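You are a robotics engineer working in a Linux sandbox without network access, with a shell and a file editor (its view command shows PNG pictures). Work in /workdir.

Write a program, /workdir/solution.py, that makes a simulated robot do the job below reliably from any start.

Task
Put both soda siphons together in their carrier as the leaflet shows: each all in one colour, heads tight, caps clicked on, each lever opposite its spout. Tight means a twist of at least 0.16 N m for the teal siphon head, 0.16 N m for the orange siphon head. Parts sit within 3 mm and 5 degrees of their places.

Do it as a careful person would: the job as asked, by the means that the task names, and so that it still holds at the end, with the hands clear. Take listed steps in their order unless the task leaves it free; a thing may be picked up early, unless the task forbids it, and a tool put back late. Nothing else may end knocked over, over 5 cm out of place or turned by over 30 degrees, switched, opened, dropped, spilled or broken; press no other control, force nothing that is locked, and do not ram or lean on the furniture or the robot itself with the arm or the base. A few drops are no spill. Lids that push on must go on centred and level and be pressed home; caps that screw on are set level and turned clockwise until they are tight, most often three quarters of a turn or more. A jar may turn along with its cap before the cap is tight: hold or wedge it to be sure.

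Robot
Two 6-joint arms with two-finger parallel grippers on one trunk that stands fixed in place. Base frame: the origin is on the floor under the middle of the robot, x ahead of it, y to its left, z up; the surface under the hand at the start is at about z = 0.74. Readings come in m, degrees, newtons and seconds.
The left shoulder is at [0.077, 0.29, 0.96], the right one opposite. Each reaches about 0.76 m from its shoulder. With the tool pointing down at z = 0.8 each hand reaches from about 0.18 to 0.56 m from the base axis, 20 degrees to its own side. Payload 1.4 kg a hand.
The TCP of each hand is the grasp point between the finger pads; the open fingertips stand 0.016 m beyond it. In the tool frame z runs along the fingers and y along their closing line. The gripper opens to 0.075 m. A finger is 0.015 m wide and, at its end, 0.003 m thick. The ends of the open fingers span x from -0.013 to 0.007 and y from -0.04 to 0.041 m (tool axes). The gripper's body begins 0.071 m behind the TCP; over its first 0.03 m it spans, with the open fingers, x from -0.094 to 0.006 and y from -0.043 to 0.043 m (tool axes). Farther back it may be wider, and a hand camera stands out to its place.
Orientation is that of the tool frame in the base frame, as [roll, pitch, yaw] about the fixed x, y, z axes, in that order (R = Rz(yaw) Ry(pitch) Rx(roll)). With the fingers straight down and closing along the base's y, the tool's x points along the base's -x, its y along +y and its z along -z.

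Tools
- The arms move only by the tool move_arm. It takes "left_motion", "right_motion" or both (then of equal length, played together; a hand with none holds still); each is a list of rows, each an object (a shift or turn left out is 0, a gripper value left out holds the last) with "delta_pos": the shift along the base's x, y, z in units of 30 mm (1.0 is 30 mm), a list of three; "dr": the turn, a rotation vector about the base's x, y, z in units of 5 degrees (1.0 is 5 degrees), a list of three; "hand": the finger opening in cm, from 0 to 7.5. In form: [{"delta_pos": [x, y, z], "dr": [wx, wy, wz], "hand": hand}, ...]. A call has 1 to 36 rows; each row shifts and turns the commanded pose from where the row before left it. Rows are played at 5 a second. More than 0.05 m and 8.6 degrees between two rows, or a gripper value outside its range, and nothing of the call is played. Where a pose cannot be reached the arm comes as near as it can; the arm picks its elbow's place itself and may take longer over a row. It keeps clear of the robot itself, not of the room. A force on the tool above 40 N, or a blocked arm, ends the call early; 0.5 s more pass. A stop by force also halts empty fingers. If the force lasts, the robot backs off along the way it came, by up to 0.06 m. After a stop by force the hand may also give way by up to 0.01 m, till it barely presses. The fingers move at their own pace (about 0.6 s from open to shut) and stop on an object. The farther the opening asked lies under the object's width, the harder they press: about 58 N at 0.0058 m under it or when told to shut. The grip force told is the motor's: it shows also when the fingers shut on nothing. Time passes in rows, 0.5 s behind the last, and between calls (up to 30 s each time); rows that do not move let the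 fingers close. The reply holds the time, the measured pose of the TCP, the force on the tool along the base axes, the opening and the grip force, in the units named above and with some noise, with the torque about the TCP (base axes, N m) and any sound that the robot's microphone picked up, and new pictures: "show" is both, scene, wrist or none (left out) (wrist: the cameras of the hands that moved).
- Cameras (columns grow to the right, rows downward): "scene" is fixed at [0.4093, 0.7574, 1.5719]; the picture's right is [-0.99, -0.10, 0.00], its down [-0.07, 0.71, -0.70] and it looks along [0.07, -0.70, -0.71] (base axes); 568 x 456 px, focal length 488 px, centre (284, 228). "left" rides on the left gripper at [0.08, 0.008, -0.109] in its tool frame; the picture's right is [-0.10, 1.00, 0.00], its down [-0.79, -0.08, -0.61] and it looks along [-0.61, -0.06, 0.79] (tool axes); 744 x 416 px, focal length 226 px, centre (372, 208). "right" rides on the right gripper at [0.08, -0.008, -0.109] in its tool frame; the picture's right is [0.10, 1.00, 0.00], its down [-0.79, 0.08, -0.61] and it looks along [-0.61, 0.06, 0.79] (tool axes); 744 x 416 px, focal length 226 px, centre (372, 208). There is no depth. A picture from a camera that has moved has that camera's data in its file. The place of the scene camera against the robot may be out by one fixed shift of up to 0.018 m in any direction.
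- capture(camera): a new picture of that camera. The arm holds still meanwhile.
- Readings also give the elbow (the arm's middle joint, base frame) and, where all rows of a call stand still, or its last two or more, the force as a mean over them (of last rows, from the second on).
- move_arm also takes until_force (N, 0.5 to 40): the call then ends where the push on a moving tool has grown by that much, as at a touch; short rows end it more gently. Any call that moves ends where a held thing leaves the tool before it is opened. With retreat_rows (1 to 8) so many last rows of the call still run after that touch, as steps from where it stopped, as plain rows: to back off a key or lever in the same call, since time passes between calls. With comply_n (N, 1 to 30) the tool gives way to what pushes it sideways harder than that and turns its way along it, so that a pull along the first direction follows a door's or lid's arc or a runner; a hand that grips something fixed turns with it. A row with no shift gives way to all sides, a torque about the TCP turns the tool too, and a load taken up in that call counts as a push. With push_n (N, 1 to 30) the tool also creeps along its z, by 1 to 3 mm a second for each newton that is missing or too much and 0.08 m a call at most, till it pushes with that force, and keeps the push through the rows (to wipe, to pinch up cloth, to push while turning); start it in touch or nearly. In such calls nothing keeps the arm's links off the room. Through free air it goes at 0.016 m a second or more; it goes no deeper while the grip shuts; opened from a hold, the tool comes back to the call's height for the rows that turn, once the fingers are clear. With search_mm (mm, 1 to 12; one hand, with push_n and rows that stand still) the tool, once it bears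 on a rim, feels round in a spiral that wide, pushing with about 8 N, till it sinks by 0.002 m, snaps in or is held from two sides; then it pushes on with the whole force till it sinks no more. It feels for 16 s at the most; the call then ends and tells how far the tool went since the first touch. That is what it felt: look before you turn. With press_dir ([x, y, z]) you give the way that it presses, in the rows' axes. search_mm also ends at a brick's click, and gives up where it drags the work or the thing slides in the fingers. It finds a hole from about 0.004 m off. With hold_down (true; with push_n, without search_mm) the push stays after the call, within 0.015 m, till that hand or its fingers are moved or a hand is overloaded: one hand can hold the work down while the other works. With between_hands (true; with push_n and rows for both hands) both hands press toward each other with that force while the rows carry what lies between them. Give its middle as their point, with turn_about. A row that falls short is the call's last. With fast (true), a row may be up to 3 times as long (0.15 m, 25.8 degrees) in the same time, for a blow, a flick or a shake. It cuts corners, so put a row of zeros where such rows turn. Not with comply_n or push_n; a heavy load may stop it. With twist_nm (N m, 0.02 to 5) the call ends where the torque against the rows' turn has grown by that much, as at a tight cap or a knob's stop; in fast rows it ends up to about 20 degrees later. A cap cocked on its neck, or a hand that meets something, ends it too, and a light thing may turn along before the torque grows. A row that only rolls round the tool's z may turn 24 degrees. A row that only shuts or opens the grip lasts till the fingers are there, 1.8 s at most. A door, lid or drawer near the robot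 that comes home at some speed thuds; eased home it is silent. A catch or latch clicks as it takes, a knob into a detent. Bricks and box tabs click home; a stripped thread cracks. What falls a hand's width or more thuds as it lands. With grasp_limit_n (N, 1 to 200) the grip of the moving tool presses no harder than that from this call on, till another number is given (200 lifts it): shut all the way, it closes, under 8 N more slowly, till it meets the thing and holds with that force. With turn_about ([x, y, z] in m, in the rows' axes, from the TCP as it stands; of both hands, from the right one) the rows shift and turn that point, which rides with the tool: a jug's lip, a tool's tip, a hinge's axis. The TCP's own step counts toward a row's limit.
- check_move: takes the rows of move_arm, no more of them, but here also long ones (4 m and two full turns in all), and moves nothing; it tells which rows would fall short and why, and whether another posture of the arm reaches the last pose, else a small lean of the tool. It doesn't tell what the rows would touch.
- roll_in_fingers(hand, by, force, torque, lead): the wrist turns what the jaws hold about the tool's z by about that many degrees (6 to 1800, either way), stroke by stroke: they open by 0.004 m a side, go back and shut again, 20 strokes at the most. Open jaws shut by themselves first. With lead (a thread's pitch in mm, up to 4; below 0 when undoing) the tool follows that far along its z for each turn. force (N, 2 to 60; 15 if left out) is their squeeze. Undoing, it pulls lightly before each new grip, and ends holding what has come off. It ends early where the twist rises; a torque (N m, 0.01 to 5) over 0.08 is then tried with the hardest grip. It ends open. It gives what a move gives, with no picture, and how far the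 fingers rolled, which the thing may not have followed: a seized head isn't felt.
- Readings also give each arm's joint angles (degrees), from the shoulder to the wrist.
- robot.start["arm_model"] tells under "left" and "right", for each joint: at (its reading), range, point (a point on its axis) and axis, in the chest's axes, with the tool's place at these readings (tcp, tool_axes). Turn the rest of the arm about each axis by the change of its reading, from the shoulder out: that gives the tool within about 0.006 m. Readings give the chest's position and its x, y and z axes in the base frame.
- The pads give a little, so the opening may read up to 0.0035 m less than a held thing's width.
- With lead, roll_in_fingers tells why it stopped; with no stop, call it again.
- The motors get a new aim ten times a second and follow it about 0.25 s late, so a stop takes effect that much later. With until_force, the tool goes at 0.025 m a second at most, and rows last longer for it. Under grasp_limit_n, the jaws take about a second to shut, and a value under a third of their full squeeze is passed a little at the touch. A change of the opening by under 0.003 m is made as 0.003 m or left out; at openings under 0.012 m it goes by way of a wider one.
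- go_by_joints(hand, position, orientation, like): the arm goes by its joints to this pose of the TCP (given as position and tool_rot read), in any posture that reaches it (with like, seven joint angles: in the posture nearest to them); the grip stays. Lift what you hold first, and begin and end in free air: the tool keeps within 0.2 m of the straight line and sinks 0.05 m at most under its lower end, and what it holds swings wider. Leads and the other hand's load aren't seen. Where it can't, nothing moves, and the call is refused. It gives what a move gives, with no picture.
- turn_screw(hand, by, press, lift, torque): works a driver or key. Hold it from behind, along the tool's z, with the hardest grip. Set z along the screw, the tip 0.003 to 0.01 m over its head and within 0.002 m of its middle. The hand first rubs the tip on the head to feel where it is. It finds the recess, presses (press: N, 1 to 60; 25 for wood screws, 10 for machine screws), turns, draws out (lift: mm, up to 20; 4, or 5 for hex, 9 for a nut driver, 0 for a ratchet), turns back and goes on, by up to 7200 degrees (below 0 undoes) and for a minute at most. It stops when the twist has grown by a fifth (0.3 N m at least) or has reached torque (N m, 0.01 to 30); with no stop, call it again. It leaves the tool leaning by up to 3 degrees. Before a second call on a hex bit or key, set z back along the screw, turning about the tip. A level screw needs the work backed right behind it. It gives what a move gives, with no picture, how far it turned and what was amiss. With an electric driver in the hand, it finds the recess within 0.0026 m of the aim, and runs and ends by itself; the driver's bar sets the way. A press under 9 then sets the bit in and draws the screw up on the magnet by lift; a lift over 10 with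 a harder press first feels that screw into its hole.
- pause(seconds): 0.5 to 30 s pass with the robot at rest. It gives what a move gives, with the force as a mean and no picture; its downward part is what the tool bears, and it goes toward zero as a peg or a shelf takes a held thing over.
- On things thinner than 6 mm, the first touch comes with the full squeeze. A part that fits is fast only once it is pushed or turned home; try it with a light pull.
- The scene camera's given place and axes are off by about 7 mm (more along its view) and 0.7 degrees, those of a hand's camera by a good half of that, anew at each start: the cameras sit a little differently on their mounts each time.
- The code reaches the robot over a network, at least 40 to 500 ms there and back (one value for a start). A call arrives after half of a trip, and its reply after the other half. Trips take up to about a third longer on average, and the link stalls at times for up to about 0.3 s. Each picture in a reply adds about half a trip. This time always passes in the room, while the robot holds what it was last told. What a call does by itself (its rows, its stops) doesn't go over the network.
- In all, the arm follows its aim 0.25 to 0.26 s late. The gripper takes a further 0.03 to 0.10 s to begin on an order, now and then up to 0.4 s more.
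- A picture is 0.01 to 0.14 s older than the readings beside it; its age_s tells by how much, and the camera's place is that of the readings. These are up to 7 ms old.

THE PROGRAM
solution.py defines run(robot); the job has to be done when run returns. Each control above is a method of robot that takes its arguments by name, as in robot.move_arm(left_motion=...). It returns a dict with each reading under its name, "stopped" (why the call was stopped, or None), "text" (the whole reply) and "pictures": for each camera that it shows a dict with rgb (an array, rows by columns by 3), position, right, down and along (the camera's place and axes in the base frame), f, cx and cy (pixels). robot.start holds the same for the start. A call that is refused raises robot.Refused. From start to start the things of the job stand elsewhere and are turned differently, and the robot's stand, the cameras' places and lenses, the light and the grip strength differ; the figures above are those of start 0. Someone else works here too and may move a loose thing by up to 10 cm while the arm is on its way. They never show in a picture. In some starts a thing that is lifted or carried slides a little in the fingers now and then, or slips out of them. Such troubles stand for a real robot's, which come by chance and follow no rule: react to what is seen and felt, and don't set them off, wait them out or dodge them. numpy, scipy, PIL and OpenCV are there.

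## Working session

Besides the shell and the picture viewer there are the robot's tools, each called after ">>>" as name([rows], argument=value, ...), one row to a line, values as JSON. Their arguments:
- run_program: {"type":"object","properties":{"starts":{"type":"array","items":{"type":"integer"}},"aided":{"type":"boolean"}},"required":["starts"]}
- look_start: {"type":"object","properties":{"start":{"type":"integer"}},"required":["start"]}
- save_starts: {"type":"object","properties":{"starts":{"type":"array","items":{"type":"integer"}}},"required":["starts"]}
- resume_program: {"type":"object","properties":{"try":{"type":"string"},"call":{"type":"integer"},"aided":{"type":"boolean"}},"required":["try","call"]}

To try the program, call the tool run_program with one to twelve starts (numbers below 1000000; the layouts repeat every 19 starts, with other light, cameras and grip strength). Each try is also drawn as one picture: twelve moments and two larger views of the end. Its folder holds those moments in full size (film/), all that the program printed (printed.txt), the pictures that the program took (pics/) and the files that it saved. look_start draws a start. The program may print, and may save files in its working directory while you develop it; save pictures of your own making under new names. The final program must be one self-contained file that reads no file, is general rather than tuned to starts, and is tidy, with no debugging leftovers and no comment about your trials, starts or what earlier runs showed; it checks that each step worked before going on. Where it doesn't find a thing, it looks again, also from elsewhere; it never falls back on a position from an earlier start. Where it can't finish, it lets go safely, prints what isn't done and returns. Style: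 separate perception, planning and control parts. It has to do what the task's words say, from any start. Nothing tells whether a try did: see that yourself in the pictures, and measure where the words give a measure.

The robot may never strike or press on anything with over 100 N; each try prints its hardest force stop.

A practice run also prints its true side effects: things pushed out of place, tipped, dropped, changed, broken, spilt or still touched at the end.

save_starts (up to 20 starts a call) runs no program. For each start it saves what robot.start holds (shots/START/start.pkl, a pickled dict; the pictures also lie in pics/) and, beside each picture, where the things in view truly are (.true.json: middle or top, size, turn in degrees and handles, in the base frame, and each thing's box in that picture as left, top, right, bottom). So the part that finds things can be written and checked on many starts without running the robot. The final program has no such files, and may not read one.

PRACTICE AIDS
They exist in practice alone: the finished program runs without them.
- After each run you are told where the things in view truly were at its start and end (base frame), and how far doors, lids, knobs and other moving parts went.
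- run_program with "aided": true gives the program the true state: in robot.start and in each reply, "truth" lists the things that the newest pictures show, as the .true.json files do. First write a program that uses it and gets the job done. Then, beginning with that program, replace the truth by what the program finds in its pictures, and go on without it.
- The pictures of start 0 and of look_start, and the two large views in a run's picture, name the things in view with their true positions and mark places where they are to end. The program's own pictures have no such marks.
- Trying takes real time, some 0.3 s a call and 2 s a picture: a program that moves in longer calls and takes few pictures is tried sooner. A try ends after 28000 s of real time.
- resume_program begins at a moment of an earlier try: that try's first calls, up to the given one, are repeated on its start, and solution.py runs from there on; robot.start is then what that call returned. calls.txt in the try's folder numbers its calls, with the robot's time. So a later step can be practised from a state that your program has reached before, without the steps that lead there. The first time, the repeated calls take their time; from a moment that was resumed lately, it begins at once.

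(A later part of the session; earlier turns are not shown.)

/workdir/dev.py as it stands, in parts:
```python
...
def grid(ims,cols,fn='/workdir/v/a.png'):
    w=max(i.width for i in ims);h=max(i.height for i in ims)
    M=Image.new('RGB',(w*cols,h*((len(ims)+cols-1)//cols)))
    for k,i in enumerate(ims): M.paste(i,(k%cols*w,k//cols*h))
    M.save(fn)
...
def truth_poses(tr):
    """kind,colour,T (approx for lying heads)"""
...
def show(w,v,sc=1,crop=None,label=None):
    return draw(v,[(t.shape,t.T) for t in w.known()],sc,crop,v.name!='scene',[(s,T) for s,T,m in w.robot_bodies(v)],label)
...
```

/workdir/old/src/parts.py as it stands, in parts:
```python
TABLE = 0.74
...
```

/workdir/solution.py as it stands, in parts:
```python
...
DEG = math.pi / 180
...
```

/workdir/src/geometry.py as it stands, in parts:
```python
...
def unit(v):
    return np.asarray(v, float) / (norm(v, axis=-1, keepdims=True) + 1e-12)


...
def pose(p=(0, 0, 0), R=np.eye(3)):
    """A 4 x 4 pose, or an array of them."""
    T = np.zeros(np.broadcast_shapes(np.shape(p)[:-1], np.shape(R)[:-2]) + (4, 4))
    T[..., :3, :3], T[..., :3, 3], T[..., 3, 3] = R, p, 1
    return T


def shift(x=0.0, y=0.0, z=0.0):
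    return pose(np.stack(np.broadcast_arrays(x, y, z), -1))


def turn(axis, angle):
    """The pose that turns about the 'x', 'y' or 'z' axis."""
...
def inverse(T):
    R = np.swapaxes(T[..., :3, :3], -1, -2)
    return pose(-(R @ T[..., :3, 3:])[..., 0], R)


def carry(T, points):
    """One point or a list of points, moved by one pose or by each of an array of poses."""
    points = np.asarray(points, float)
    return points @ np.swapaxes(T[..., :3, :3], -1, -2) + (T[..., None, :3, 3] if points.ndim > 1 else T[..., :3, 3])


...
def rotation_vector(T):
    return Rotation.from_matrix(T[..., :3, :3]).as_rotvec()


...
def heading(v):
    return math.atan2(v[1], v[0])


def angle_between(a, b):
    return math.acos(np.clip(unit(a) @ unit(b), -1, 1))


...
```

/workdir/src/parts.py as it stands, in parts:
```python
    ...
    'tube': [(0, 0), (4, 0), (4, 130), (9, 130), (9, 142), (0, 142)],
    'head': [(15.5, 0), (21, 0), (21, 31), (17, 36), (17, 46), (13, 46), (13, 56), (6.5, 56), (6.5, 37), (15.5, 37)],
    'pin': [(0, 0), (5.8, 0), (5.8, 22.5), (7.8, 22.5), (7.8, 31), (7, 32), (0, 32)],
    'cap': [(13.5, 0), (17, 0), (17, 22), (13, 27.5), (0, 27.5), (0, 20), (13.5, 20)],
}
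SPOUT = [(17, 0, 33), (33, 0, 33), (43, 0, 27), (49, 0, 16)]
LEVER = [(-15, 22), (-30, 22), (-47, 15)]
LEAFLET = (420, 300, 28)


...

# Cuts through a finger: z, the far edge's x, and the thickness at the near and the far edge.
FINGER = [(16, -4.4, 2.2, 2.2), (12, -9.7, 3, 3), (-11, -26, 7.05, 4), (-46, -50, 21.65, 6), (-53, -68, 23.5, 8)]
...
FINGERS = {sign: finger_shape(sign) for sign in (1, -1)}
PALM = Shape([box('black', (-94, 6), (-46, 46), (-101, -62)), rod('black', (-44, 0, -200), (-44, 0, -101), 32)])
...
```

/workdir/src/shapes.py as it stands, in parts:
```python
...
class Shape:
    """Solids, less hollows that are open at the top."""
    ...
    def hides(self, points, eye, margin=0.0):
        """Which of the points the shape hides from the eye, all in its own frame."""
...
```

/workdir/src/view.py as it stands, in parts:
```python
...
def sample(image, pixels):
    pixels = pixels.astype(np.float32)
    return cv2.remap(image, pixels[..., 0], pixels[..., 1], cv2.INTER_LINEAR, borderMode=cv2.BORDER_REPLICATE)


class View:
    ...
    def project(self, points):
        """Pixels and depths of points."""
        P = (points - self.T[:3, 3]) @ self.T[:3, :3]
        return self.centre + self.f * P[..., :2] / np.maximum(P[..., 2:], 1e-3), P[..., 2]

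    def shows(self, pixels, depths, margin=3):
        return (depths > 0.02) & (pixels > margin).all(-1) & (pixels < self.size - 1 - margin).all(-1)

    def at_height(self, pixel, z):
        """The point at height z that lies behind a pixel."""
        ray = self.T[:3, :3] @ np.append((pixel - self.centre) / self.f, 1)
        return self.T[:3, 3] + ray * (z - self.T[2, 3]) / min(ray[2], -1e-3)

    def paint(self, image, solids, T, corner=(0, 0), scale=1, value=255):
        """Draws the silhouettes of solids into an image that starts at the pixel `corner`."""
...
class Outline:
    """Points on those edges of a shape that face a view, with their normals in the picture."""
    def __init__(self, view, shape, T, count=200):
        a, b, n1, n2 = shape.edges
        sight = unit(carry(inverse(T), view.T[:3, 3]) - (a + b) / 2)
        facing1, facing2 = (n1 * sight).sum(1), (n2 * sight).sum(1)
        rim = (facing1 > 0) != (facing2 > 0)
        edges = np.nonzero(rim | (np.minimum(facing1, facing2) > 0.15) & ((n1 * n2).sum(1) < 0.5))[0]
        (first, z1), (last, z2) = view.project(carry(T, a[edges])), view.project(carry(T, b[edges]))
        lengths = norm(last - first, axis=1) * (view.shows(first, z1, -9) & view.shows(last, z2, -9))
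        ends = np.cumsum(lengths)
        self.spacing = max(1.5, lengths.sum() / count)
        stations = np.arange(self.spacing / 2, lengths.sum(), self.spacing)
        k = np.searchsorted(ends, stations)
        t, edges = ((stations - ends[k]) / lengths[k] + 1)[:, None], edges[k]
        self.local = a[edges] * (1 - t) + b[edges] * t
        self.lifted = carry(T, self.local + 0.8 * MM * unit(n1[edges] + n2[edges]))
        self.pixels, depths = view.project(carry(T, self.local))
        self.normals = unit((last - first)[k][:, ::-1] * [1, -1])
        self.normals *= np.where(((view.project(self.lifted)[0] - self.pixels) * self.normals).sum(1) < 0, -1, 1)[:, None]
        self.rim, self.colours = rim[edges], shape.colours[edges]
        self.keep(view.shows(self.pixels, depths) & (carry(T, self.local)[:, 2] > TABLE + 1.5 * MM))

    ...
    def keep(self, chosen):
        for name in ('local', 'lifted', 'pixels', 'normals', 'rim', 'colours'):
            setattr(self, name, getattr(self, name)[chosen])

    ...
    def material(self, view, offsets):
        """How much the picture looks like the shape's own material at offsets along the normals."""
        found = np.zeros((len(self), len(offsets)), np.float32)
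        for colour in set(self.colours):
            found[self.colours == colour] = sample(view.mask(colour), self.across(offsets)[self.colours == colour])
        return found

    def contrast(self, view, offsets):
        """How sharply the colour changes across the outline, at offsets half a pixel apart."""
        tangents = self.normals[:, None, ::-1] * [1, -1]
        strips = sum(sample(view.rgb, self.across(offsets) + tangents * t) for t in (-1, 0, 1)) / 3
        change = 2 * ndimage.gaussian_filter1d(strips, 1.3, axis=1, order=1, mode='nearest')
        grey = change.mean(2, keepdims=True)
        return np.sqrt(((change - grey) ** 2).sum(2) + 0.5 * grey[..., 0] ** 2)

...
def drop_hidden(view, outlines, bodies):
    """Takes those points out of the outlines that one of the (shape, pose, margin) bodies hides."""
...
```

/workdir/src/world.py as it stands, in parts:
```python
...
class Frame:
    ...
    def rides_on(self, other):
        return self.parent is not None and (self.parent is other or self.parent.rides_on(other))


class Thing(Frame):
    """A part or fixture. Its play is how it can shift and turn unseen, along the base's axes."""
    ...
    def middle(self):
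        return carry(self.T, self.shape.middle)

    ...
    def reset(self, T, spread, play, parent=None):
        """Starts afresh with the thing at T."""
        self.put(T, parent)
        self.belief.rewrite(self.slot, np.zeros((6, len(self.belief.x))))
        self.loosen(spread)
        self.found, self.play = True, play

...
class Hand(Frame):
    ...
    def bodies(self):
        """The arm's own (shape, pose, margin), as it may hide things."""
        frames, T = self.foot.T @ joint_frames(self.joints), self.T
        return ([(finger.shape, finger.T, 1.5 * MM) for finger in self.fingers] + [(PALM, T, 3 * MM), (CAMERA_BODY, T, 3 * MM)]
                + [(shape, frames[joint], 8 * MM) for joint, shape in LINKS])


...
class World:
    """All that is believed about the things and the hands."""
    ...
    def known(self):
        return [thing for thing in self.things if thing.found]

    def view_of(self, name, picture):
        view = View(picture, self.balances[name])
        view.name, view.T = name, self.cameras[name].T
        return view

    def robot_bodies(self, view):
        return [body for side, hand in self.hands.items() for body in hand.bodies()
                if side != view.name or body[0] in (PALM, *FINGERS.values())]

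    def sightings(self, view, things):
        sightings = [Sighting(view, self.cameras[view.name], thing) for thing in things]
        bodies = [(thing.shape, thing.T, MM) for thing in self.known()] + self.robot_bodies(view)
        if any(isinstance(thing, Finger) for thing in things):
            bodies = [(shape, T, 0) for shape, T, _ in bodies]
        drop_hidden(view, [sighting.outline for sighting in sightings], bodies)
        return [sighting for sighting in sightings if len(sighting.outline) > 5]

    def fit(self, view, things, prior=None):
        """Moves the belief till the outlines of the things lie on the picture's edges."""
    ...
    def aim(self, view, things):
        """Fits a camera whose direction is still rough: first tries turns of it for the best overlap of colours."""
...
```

View /workdir/v/head.png

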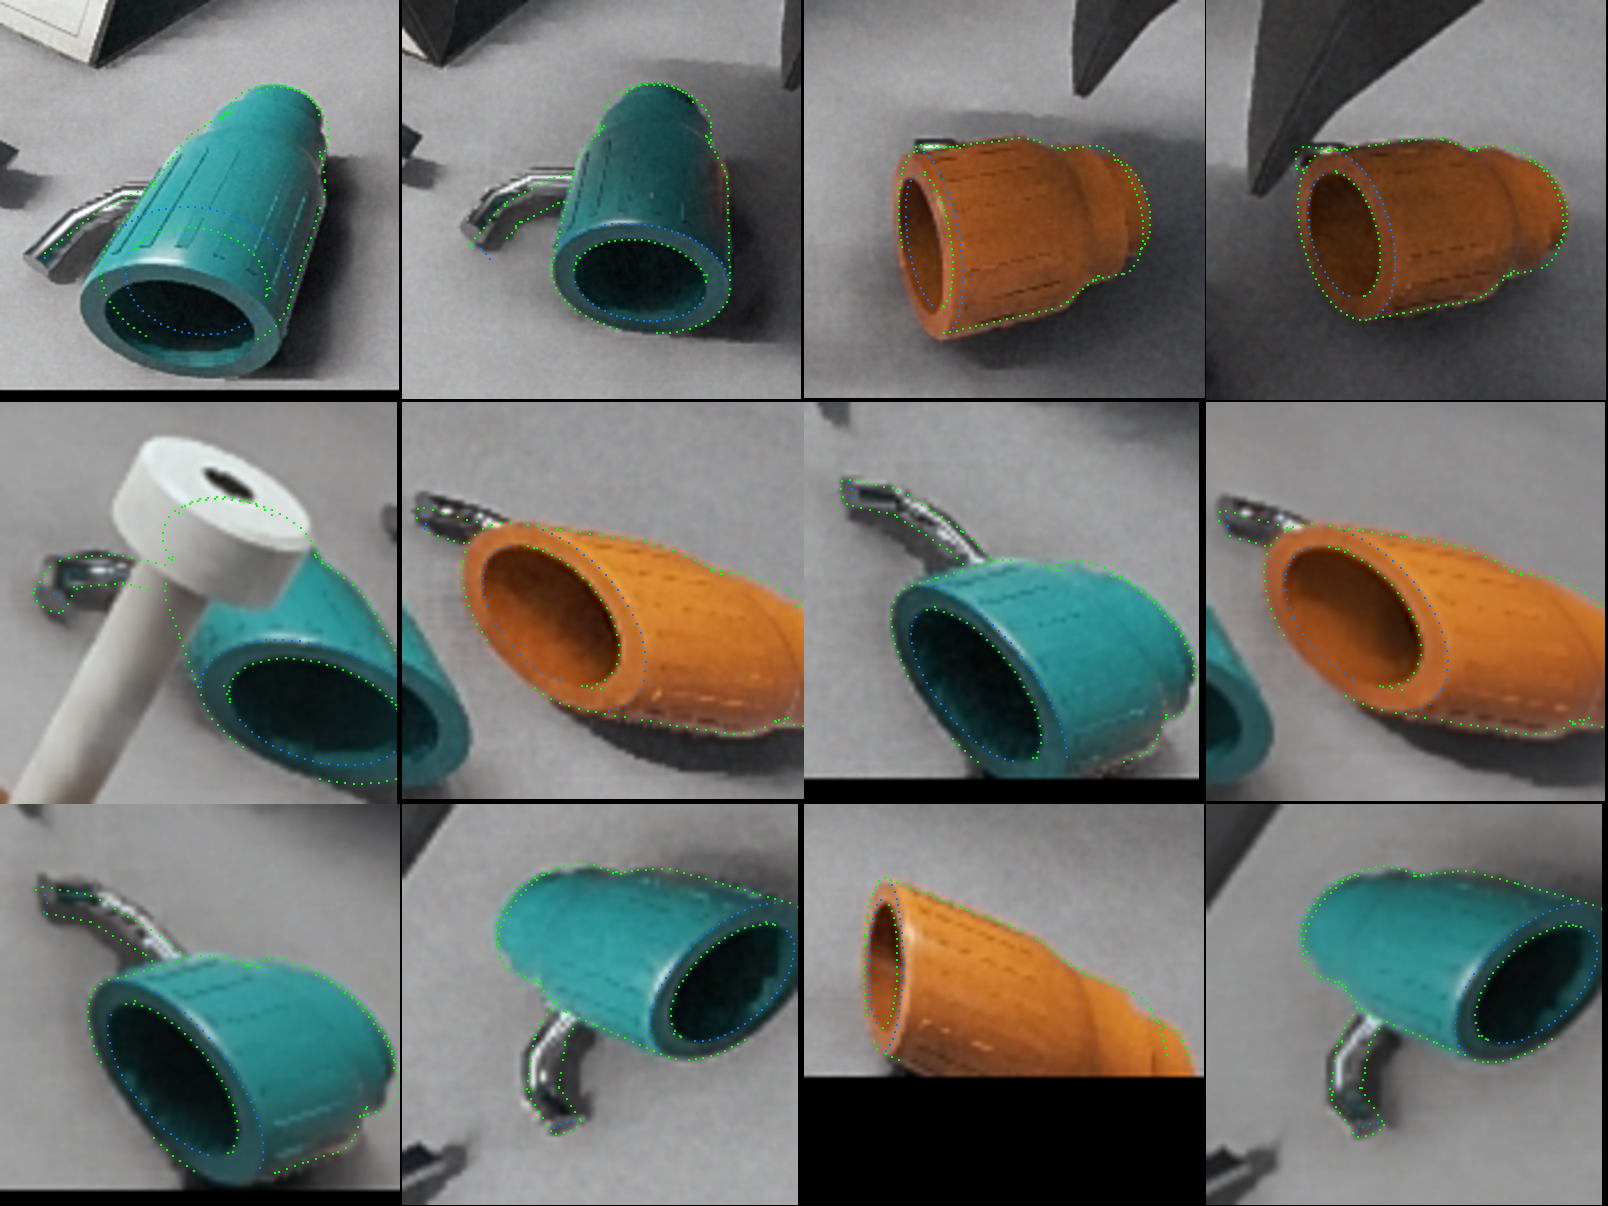

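View /workdir/v/cap.png

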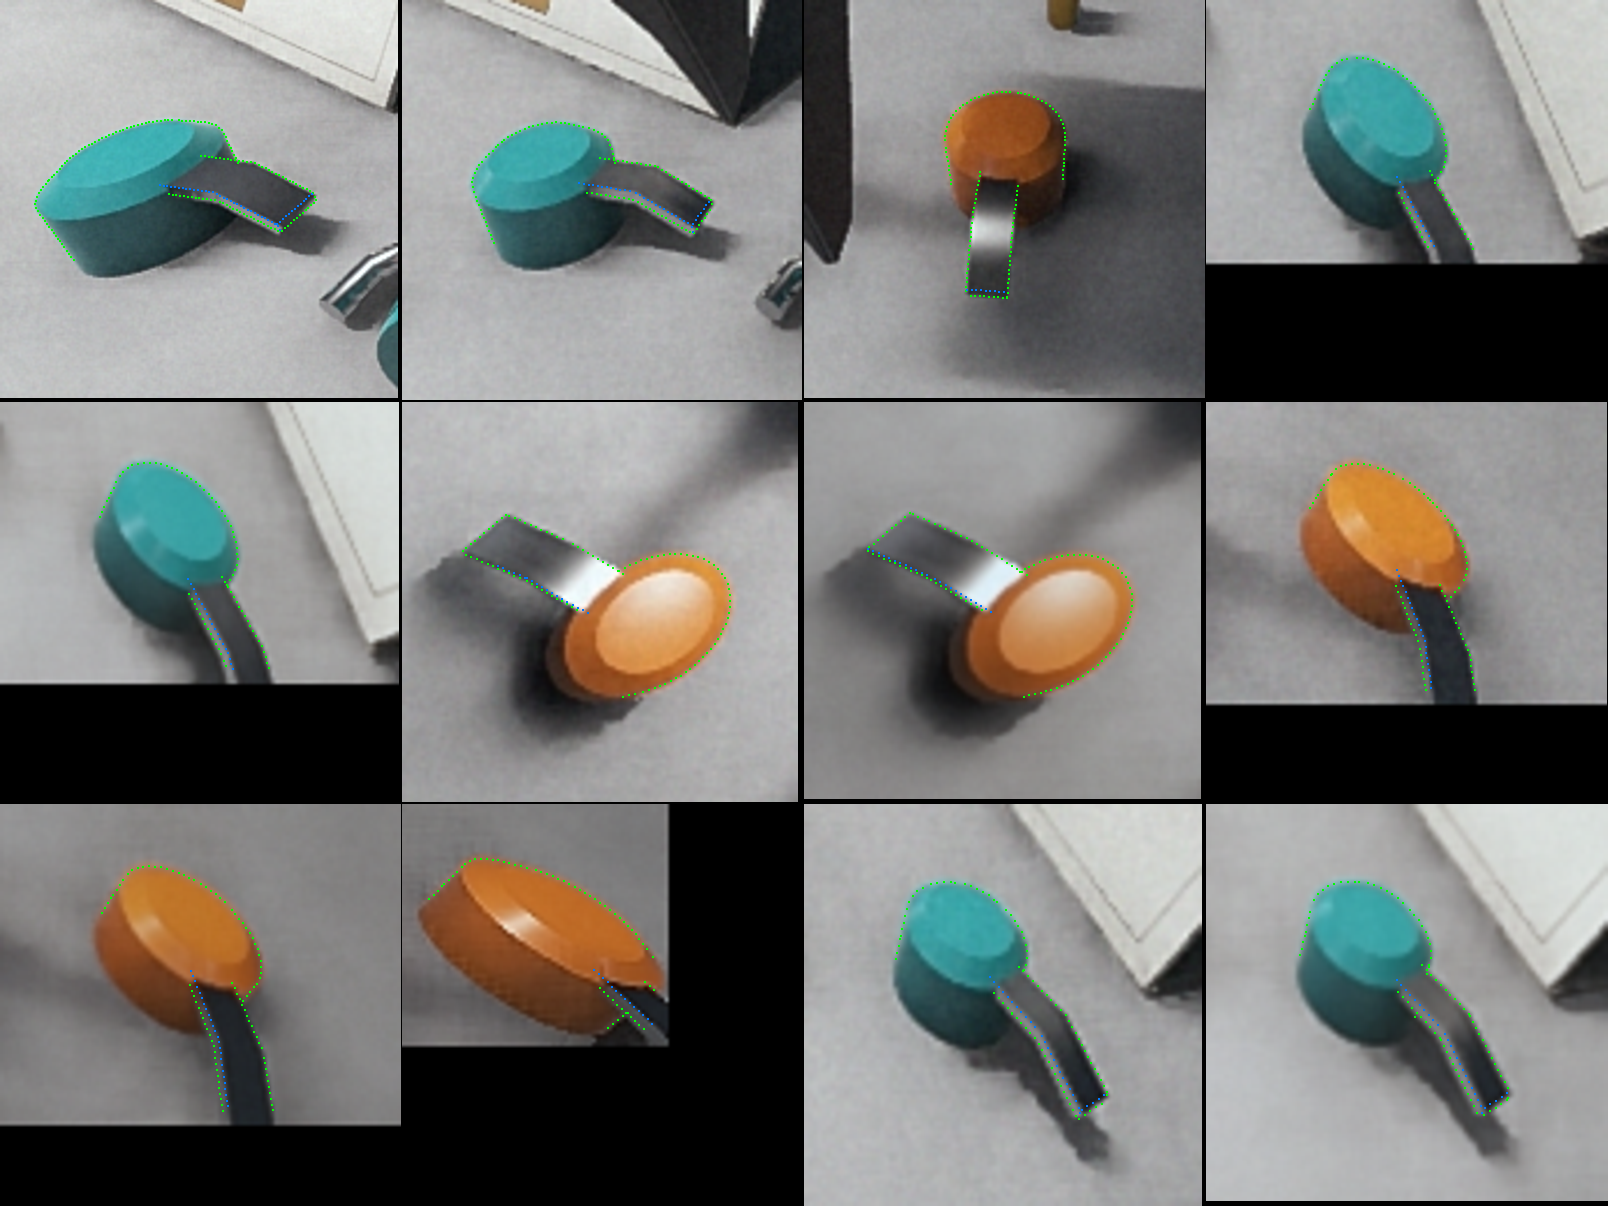

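```bash
cd /workdir && python3 - <<'E'
s=open('src/parts.py').read()
s=s.replace("'head': [(15.5, 0), (21, 0), (21, 31), (17, 36), (17, 46), (13, 46), (13, 56), (6.5, 56), (6.5, 37), (15.5, 37)],","'head': [(15.4, 0), (20.7, 0), (20.7, 29.5), (16.5, 40), (16.5, 50), (12, 50), (12, 56), (6.5, 56), (6.5, 37), (15.4, 37)],")
s=s.replace("'cap': [(13.5, 0), (17, 0), (17, 22), (13, 27.5), (0, 27.5), (0, 20), (13.5, 20)],","'cap': [(12.5, 0), (16.8, 0), (16.8, 22), (11.8, 27.1), (0, 27.1), (0, 20), (12.5, 20)],")
s=s.replace("SPOUT = [(17, 0, 33), (33, 0, 33), (43, 0, 27), (49, 0, 16)]","SPOUT = [(17, 0, 33), (30, 0, 33), (42.6, 0, 27), (48.6, 0, 15.5)]")
s=s.replace("LEVER = [(-15, 22), (-30, 22), (-47, 15)]","LEVER = [(-13, 20.2), (-30.6, 21.4), (-45.9, 13)]")
s=s.replace("LEAFLET = (420, 300, 28)\n","""LEAFLET = (420, 297, 27)
# How a part can rest on the table: its lean from upright, and the turns about its own axis that go with it.
RESTS = {'carrier': [(0, None)], 'stand': [(0, None)], 'bottle': [(0, None), (90, [0])], 'seal': [(0, None), (180, None), (90, [0])],
         'tube': [(87.8, [0])], 'head': [(0, None), (90, [72, -72])], 'pin': [(0, None), (180, None), (85, [0])],
         'cap': [(0, None), (180, None), (90, [105, -105])]}
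ROUND = ('bottle', 'seal', 'tube', 'pin')
""")
s=s.replace("# Cuts through a finger",'''def resting(shape, lean, spin=0.0):
    """The pose of a shape that rests on the table, with the middle of its axis over the origin."""
    T = turn('y', lean * DEG) @ turn('z', spin * DEG) @ shift(z=-shape.middle[2])
    return shift(z=TABLE - carry(T, shape.solids[0].skin)[:, 2].min()) @ T


# Cuts through a finger''')
open('src/parts.py','w').write(s)
s=open('src/view.py').read()
s=s.replace(" & (carry(T, self.local)[:, 2] > TABLE + 1.5 * MM))",")")
open('src/view.py','w').write(s)
E
cat > src/find.py <<'E'
# ======================================================================================
# Perception: finding things
# ======================================================================================

TABLE_X, TABLE_Y = (0.19, 0.95), (-0.76, 0.68)


class Finder:
    """Looks for things on the table in some views, wherever nothing else is known to be."""

    def __init__(self, world, views):
        self.world, self.views = world, views

    def uncovered(self, view, thing):
        """1 where the picture shows neither the robot nor another known thing."""
        cover = view.robot_cover.copy()
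        for other in self.world.known():
            if other not in (thing, self.world.leaflet) and not other.rides_on(thing):
                view.paint(cover, other.shape.solids, other.T)
        return (cv2.dilate(cover, np.ones((3, 3), np.uint8)) == 0).astype(np.float32)

    @staticmethod
    def match(view, free, thing, T, slack):
        """Slides the silhouette up to `slack` pixels over its colour: the best score, the share in view, the slide."""
        pixels, depths = view.project(carry(T, thing.shape.skin[::7]))
        if not view.shows(pixels, depths).any() or depths.min() < 0.03:
            return 0.0, 0.0, np.zeros(2)
        extent = np.ptp(pixels, axis=0)
        scale = min(3.0, 44 / extent.max())
        corner, size = pixels.min(0) - 6 / scale, (extent * scale).astype(int) + 13
        inside = np.zeros(size[::-1], np.uint8)
        view.paint(inside, [s for s in thing.shape.solids if s.colour == thing.colour], T, corner, scale, 1)
        ring = cv2.dilate(inside, np.ones((7, 7), np.uint8)) - inside
        pad = int(slack * scale) + 1
        warp = np.column_stack([np.eye(2) * scale, (0.5 - corner) * scale - 0.5 + pad])
        mask, free = (cv2.warpAffine(image, warp, tuple(size + 2 * pad)) for image in (view.mask(thing.colour), free))
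        seen = cv2.matchTemplate(free, inside.astype(np.float32), cv2.TM_CCORR)
        scores = cv2.matchTemplate(mask * free, (2.0 * inside - 0.8 * ring).astype(np.float32), cv2.TM_CCORR) - seen
        best, area = np.unravel_index(scores.argmax(), scores.shape), max(1, inside.sum())
        weight = min(1.0, math.sqrt(area) / scale / 20)
        return weight * scores[best] / area, weight * seen[best] / area, (np.array(best[::-1]) - pad) / scale

    def possible(self, view, point):
        leaflet = self.world.leaflet
        back = inverse(leaflet.T)
        return (TABLE_X[0] < point[0] < TABLE_X[1] and TABLE_Y[0] < point[1] < TABLE_Y[1]
                and not (leaflet.found and leaflet.shape.hides(carry(back, [point]), carry(back, view.T[:3, 3]))[0]))

    def guesses(self, view, free, thing, near):
        """For each patch of the thing's colour and each way to rest, the poses that fit the patch best."""
        patches = cv2.morphologyEx((view.mask(thing.colour) * free > 0.5).astype(np.uint8), cv2.MORPH_CLOSE, np.ones((3, 3), np.uint8))
        _, _, stats, middles = cv2.connectedComponentsWithStats(patches)
        for (_, _, width, height, area), pixel in zip(stats[1:], middles[1:]):
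            for lean, spins in RESTS[thing.kind]:
                rest = resting(thing.shape, lean, spins[0] if spins else 0)
                spot = view.at_height(pixel, carry(rest, thing.shape.middle)[2])
                span = np.ptp(thing.shape.solids[0].skin, axis=0).mean() * view.f / view.project(spot)[1]
                if area < max(8, 0.1 * span ** 2) or not self.possible(view, spot) or near and norm(spot[:2] - near[0][:2]) > near[1]:
                    continue
                trials = []
                for yaw in range(0, 360, 15) if spins else range(0, 180, 6) if thing.kind in ('carrier', 'stand') else [0]:
                    T = shift(*spot[:2]) @ turn('z', yaw * DEG) @ rest
                    score, _, slide = self.match(view, free, thing, T, max(width, height, span) / 2)
                    trials.append((score, pose(view.at_height(pixel + slide, spot[2]) - spot) @ T))
                trials.sort(key=lambda trial: -trial[0])
                yield from (T for score, T in trials[:4] if score > 0.03)

    def agreement(self, frees, thing, T):
        """How well all the views bear out a pose, from -1 to 1."""
        results = [self.match(view, free, thing, T, 1.5 + 2 * MM * view.f / norm(T[:3, 3] - view.T[:3, 3]))
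                   for view, free in zip(self.views, frees)]
        return sum(result[0] for result in results) / (0.3 + sum(result[1] for result in results))

    def best_pose(self, thing, near=None):
        """The best supported pose on the table and its agreement; `near` is a point and a radius."""
        frees = [self.uncovered(view, thing) for view in self.views]
        guesses = [T for view, free in zip(self.views, frees) for T in self.guesses(view, free, thing, near)]
        return max(((T, self.agreement(frees, thing, T)) for T in guesses), key=lambda pair: pair[1], default=(None, -1))

    def best_spin(self, thing, T, spins):
        """Which of these turns about its own axis puts the spout or lever on edges in the pictures."""
        metal = Shape([solid for solid in thing.shape.solids if solid.colour == 'steel'])
        scores = np.zeros(len(spins))
        for view in self.views:
            outlines = [Outline(view, metal, T @ turn('z', spin), 50) for spin in spins]
            others = [(other.shape, other.T, 0) for other in self.world.known() if other is not thing]
            drop_hidden(view, outlines, [(Shape(thing.shape.solids[:1]), T, 0), *others, *view.robot_bodies])
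            for k, outline in enumerate(outlines):
                outline.keep(outline.rim)
                if len(outline):
                    sharp = outline.contrast(view, np.arange(-4, 4.1, 0.5))[:, 5:-5].max(1)
                    grey = outline.material(view, np.array([-2.0]))[:, 0]
                    scores[k] += outline.spacing * (np.minimum(sharp / 12, 1) * (0.3 + 0.7 * grey) - 0.5).sum()
        return T @ turn('z', spins[scores.argmax()])

    def with_spin(self, thing, T):
        """Completes a pose that was found by colour alone."""
        if thing.kind not in ('head', 'cap'):
            return T
        if abs(T[2, 2]) > 0.5:
            return self.best_spin(thing, T, np.arange(0, 360, 8) * DEG)
        spins = np.array(RESTS[thing.kind][-1][1]) * DEG
        return self.best_spin(thing, T @ turn('z', math.pi - heading(T[2, :2] * [1, -1])), spins)

    def leaflet_pose(self):
        """The pose at which the leaflet's rim has light paper inside and something darker outside."""
        width, height, lean = LEAFLET
        t = np.linspace(0.03, 0.97, 10)[:, None]
        corners = np.array([(0, -width / 2, 0), (0, -width / 2, height), (0, width / 2, height), (0, width / 2, 0)]) * MM
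        sides = list(zip(corners, np.roll(corners, -1, 0)))
        rim = np.vstack([a + t * (b - a) for a, b in sides])
        outward = np.repeat([unit(np.cross(b - a, (-1, 0, 0))) for a, b in sides], len(t), 0)
        best, spans = np.array([0.75, 0, 0]), np.array([0.2, 0.5, 40 * DEG])
        for step in (0.02, 0.008, 0.003):
            trials = best + np.array(list(itertools.product(*(np.arange(-s, s + 1e-6, d) for s, d in zip(spans, np.array([1, 1, 4]) * step)))))
            poses = shift(trials[:, 0], trials[:, 1], TABLE) @ turn('z', trials[:, 2]) @ turn('y', lean * DEG)
            scores = np.zeros(len(trials))
            for view in self.views:
                light = cv2.GaussianBlur(view.val * (view.sat < 0.3), (0, 0), 1.5)
                (inner, depths), (outer, _) = (view.project(carry(poses, rim + sign * step * outward)) for sign in (-0.7, 0.7))
                clear = view.shows(inner, depths) & view.shows(outer, depths) & (sample(view.robot_cover, outer) == 0)
                inner, outer = sample(light, inner), sample(light, outer)
                scores += (clear * (inner > 110) * (np.clip((inner - outer) / 35, -1, 1) - 0.3)).sum(1) - 0.3 * (clear * (inner <= 110)).sum(1)
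            best, spans = trials[scores.argmax()], np.array([2, 2, 8]) * step
        return shift(best[0], best[1], TABLE) @ turn('z', best[2])
E
python3 - <<'E'
s=open('/workdir/src/world.py').read()
s=s.replace("""    def robot_bodies(self, view):
        return [body for side, hand in self.hands.items() for body in hand.bodies()
                if side != view.name or body[0] in (PALM, *FINGERS.values())]
""","""    def robot_bodies(self, view):
        return [body for side, hand in self.hands.items() for body in hand.bodies()
                if side != view.name or body[0] in (PALM, *FINGERS.values())]

    def freeze(self, view):
        \"\"\"Notes with a view where the camera and the robot were, so that it can be searched later.\"\"\"
        view.T, view.robot_bodies = self.cameras[view.name].T, self.robot_bodies(view)
        view.robot_cover = np.zeros(view.size[::-1], np.uint8)
        for shape, T, _ in view.robot_bodies:
            view.paint(view.robot_cover, shape.solids, T)
        return view
""")
open('/workdir/src/world.py','w').write(s)
E
cat > t6.py <<'E'
exec(open('/workdir/dev.py').read())
ims=[]
for k in map(int,sys.argv[1:]):
    st=pickle.load(open(f'shots/{k}/start.pkl','rb'));t0=time.time()
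    TR={}
    for n in('scene','left','right'):
        for t in json.load(open(f'shots/{k}/pics/000_{n}.true.json'))['things']: TR[t['name'],tuple(t['centre'])]=t
    TP=truth_poses(TR.values())
    w=World(st);V={n:w.view_of(n,st['pictures'][n]) for n in w.cameras};big=[w.carrier,*w.bottles,w.stand];msg=[]
    def find(views,things):
        F=Finder(w,[w.freeze(v) for v in views]);new=[]
        for t in things:
            if t.found: continue
            T,a=F.best_pose(t);t.a=a
            if a>0.25:
                t.reset(F.with_spin(t,T),Thing.SLIDES*(12 if t in big else 5),Thing.SLIDES);new.append(t)
        for v in views: w.fit(v,new)
    find([V['scene']],big)
    for n in('left','right'):
        w.fit(V[n],w.hands[n].fingers);f=w.aim(V[n],[t for t in big if t.found]);msg.append(f'{n} '+' '.join(f'{s.edged:.1f}' for s in f.values()))
    find(V.values(),big)
    w.leaflet.reset(Finder(w,list(V.values())).leaflet_pose(),np.zeros(6),Thing.SLIDES)
    find(V.values(),w.heads+w.caps+w.seals+w.pins)
    for t in w.things:
        if t.kind=='tube':continue
        c=[T for kk,cc,T in TP if kk==t.kind and cc in(None,t.colour)]
        if not t.found: msg.append(f'{t.name}:MISS({t.a:.2f})');continue
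        if not c: continue
        T=min(c,key=lambda T:norm(T[:3,3]-t.T[:3,3]));d=norm(carry(T,t.shape.middle)-t.middle)*1000
        a=(angle_between(T[:3,2],t.T[:3,2]) if t.kind in ROUND+('stand','carrier') else norm(rotation_vector(T@inverse(t.T))))/DEG
        if d>14 or a>8 or getattr(t,'a',1)<0.4: msg.append(f'{t.name}:{d:.0f}mm,{a:.0f}deg({getattr(t,"a",0):.2f})')
    print(k,f'{time.time()-t0:.1f}s',' | '.join(msg))
    ims+=[show(w,V['scene'],0.9,label=k),show(w,V['left'],0.85),show(w,V['right'],0.85)]
grid(ims[:12],3)
E
python3 t6.py 0 1 2 3 4 5 6 7 8 9 10 11 12 13 14 15 16 17 18
```

```text
0 3.0s left 0.7 0.9 0.7 0.9 | right 0.8 0.3 1.0 | wood carrier:25mm,0deg(0.61) | teal bottle:24mm,0deg(0.63) | orange bottle:25mm,0deg(0.56) | brown stand:25mm,0deg(0.56) | teal head:53mm,142deg(0.50) | orange head:26mm,2deg(0.55) | teal cap:24mm,94deg(0.54) | orange cap:21mm,102deg(0.32) | red seal:22mm,90deg(0.60) | red seal:24mm,0deg(0.53) | brass pin:MISS(0.22) | brass pin:MISS(0.22)
1 3.1s left 0.7 0.9 0.1 0.9 | right 0.8 0.0 1.0 | orange bottle:60mm,90deg(0.64) | teal cap:25mm,121deg(0.56) | orange cap:3mm,94deg(0.39) | red seal:6mm,90deg(0.59) | red seal:7mm,90deg(0.56) | brass pin:3mm,0deg(0.35) | brass pin:2mm,0deg(0.30)
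2 3.2s left 0.8 0.9 | right 0.9 0.8 1.0 | wood carrier:24mm,0deg(0.55) | teal bottle:22mm,0deg(0.65) | orange bottle:28mm,0deg(0.63) | brown stand:23mm,0deg(0.61) | teal head:22mm,2deg(0.62) | orange head:22mm,2deg(0.48) | teal cap:19mm,90deg(0.30) | orange cap:23mm,99deg(0.57) | red seal:23mm,0deg(0.70) | red seal:23mm,0deg(0.68) | brass pin:MISS(0.25) | brass pin:MISS(0.25)
3 3.7s left 0.7 0.9 0.1 0.9 | right 0.8 0.0 0.8 | wood carrier:27mm,0deg(0.70) | teal bottle:25mm,0deg(0.64) | orange bottle:78mm,90deg(0.58) | brown stand:28mm,0deg(0.55) | teal head:32mm,13deg(0.42) | orange head:29mm,2deg(0.38) | teal cap:34mm,114deg(0.61) | orange cap:23mm,101deg(0.51) | red seal:26mm,0deg(0.51) | red seal:28mm,0deg(0.48) | brass pin:27mm,0deg(0.31) | brass pin:MISS(0.21)
4 4.2s left 0.7 0.9 0.9 | right 0.7 0.8 0.9 1.0 | orange head:15mm,2deg(0.38) | teal cap:31mm,141deg(0.55) | orange cap:9mm,90deg(0.46) | red seal:13mm,90deg(0.59) | brass pin:15mm,180deg(0.45) | brass pin:MISS(0.11)
5 3.0s left 0.6 0.7 0.3 0.8 | right 0.6 0.0 0.2 1.0 | wood carrier:16mm,0deg(0.61) | teal bottle:16mm,0deg(0.32) | orange bottle:20mm,0deg(0.31) | brown stand:9mm,0deg(0.36) | teal cap:18mm,90deg(0.56) | orange cap:MISS(-0.09) | red seal:16mm,90deg(0.52) | red seal:22mm,90deg(0.40) | brass pin:11mm,0deg(0.34) | brass pin:MISS(0.07)
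6 4.3s left 1.0 0.9 | right 0.8 0.9 | wood carrier:16mm,0deg(0.64) | teal bottle:17mm,0deg(0.30) | orange bottle:34mm,0deg(0.41) | brown stand:15mm,0deg(0.25) | orange head:17mm,3deg(0.43) | teal cap:10mm,105deg(0.56) | orange cap:33mm,113deg(0.42) | red seal:17mm,90deg(0.66) | red seal:15mm,90deg(0.62) | brass pin:15mm,0deg(0.30) | brass pin:MISS(-0.08)
7 2.7s left 0.7 0.6 0.9 | right 0.6 0.9 0.7 0.7 | wood carrier:20mm,0deg(0.72) | teal bottle:18mm,0deg(0.65) | orange bottle:19mm,0deg(0.47) | brown stand:22mm,0deg(0.56) | teal head:22mm,2deg(0.64) | orange head:22mm,2deg(0.42) | teal cap:30mm,101deg(0.54) | orange cap:MISS(0.13) | red seal:22mm,90deg(0.56) | red seal:19mm,0deg(0.54) | brass pin:21mm,0deg(0.30) | brass pin:MISS(0.18)
8 2.7s left 0.6 0.8 0.6 1.0 | right 0.4 0.8 0.7 0.9 | teal head:4mm,3deg(0.36) | orange head:12mm,13deg(0.34) | teal cap:20mm,103deg(0.69) | orange cap:23mm,147deg(0.37) | red seal:8mm,90deg(0.63) | red seal:6mm,180deg(0.53) | brass pin:7mm,0deg(0.30) | brass pin:MISS(0.19)
9 3.0s left 0.7 0.7 0.9 | right 0.6 0.1 0.9 0.9 | wood carrier:31mm,0deg(0.64) | teal bottle:27mm,0deg(0.59) | orange bottle:32mm,0deg(0.47) | brown stand:31mm,0deg(0.44) | teal head:36mm,2deg(0.61) | orange head:32mm,2deg(0.26) | teal cap:38mm,102deg(0.62) | orange cap:MISS(0.17) | red seal:28mm,90deg(0.63) | red seal:31mm,90deg(0.51) | brass pin:MISS(0.16) | brass pin:MISS(0.16)
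10 3.3s left 0.9 0.2 0.9 | right 0.8 0.1 1.0 | teal bottle:21mm,0deg(0.72) | orange bottle:68mm,90deg(0.54) | teal head:16mm,90deg(0.57) | teal cap:23mm,100deg(0.49) | orange cap:16mm,90deg(0.46) | red seal:27mm,0deg(0.41) | red seal:25mm,180deg(0.33) | brass pin:MISS(0.20) | brass pin:MISS(0.20)
11 3.4s left 0.7 0.1 0.1 0.9 | right 0.7 0.5 0.0 0.9 | paper leaflet:24mm,0deg(0.00) | wood carrier:19mm,0deg(0.65) | orange bottle:72mm,90deg(0.57) | brown stand:18mm,0deg(0.57) | teal head:24mm,2deg(0.68) | orange head:21mm,2deg(0.29) | teal cap:13mm,95deg(0.46) | orange cap:33mm,162deg(0.30) | red seal:17mm,0deg(0.66) | red seal:16mm,0deg(0.62) | brass pin:20mm,180deg(0.49) | brass pin:18mm,0deg(0.34)
12 2.9s left 0.7 0.9 0.1 0.9 | right 0.7 0.0 1.0 | wood carrier:15mm,0deg(0.66) | orange bottle:71mm,90deg(0.55) | brown stand:16mm,0deg(0.46) | orange head:33mm,149deg(0.55) | teal cap:MISS(0.23) | orange cap:MISS(0.21) | red seal:16mm,0deg(0.65) | red seal:14mm,0deg(0.54) | brass pin:16mm,0deg(0.34) | brass pin:MISS(0.15)
13 2.9s left 0.7 1.0 0.9 | right 0.9 1.0 0.2 1.0 | wood carrier:15mm,0deg(0.71) | orange bottle:67mm,90deg(0.64) | brown stand:15mm,0deg(0.53) | teal head:15mm,2deg(0.50) | orange head:773mm,96deg(0.58) | teal cap:22mm,106deg(0.52) | orange cap:240mm,118deg(0.50) | red seal:15mm,0deg(0.39) | brass pin:14mm,0deg(0.39) | brass pin:15mm,0deg(0.34)
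14 2.9s left 0.7 0.9 | right 0.8 0.7 0.9 | wood carrier:22mm,0deg(0.62) | teal bottle:22mm,0deg(0.60) | orange bottle:21mm,0deg(0.39) | brown stand:23mm,0deg(0.44) | teal head:22mm,2deg(0.63) | orange head:21mm,2deg(0.49) | teal cap:39mm,155deg(0.51) | orange cap:28mm,105deg(0.46) | red seal:20mm,90deg(0.62) | red seal:29mm,180deg(0.55) | brass pin:23mm,180deg(0.35) | brass pin:MISS(0.09)
15 2.9s left 0.9 0.1 0.9 | right 0.7 0.9 0.8 0.5 | teal cap:30mm,141deg(0.47) | orange cap:23mm,119deg(0.37) | red seal:14mm,90deg(0.61) | red seal:10mm,90deg(0.45) | brass pin:MISS(0.20) | brass pin:MISS(0.20)
16 3.1s left 0.8 1.0 0.0 0.9 | right 0.8 0.6 0.1 0.9 | wood carrier:19mm,0deg(0.72) | teal bottle:18mm,0deg(0.66) | orange bottle:77mm,90deg(0.64) | brown stand:20mm,0deg(0.57) | teal head:21mm,2deg(0.66) | orange head:20mm,5deg(0.37) | teal cap:31mm,139deg(0.39) | orange cap:36mm,102deg(0.41) | red seal:19mm,0deg(0.47) | red seal:28mm,90deg(0.46) | brass pin:20mm,0deg(0.40) | brass pin:20mm,0deg(0.37)
17 3.6s left 0.4 0.2 | right 0.1 0.6 0.1 | wood carrier:24mm,0deg(0.65) | teal bottle:22mm,0deg(0.67) | orange bottle:14mm,0deg(0.62) | brown stand:81mm,0deg(0.27) | teal head:MISS(0.19) | orange head:MISS(0.20) | teal cap:808mm,94deg(0.29) | orange cap:16mm,163deg(0.44) | red seal:10mm,90deg(0.56) | red seal:32mm,0deg(0.36) | brass pin:275mm,85deg(0.39) | brass pin:18mm,0deg(0.32)
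18 4.0s left 0.7 0.8 1.0 0.9 | right 0.6 1.0 0.9 1.0 | teal cap:6mm,90deg(0.42) | orange cap:7mm,94deg(0.57) | brass pin:MISS(0.25) | brass pin:MISS(0.25)
```

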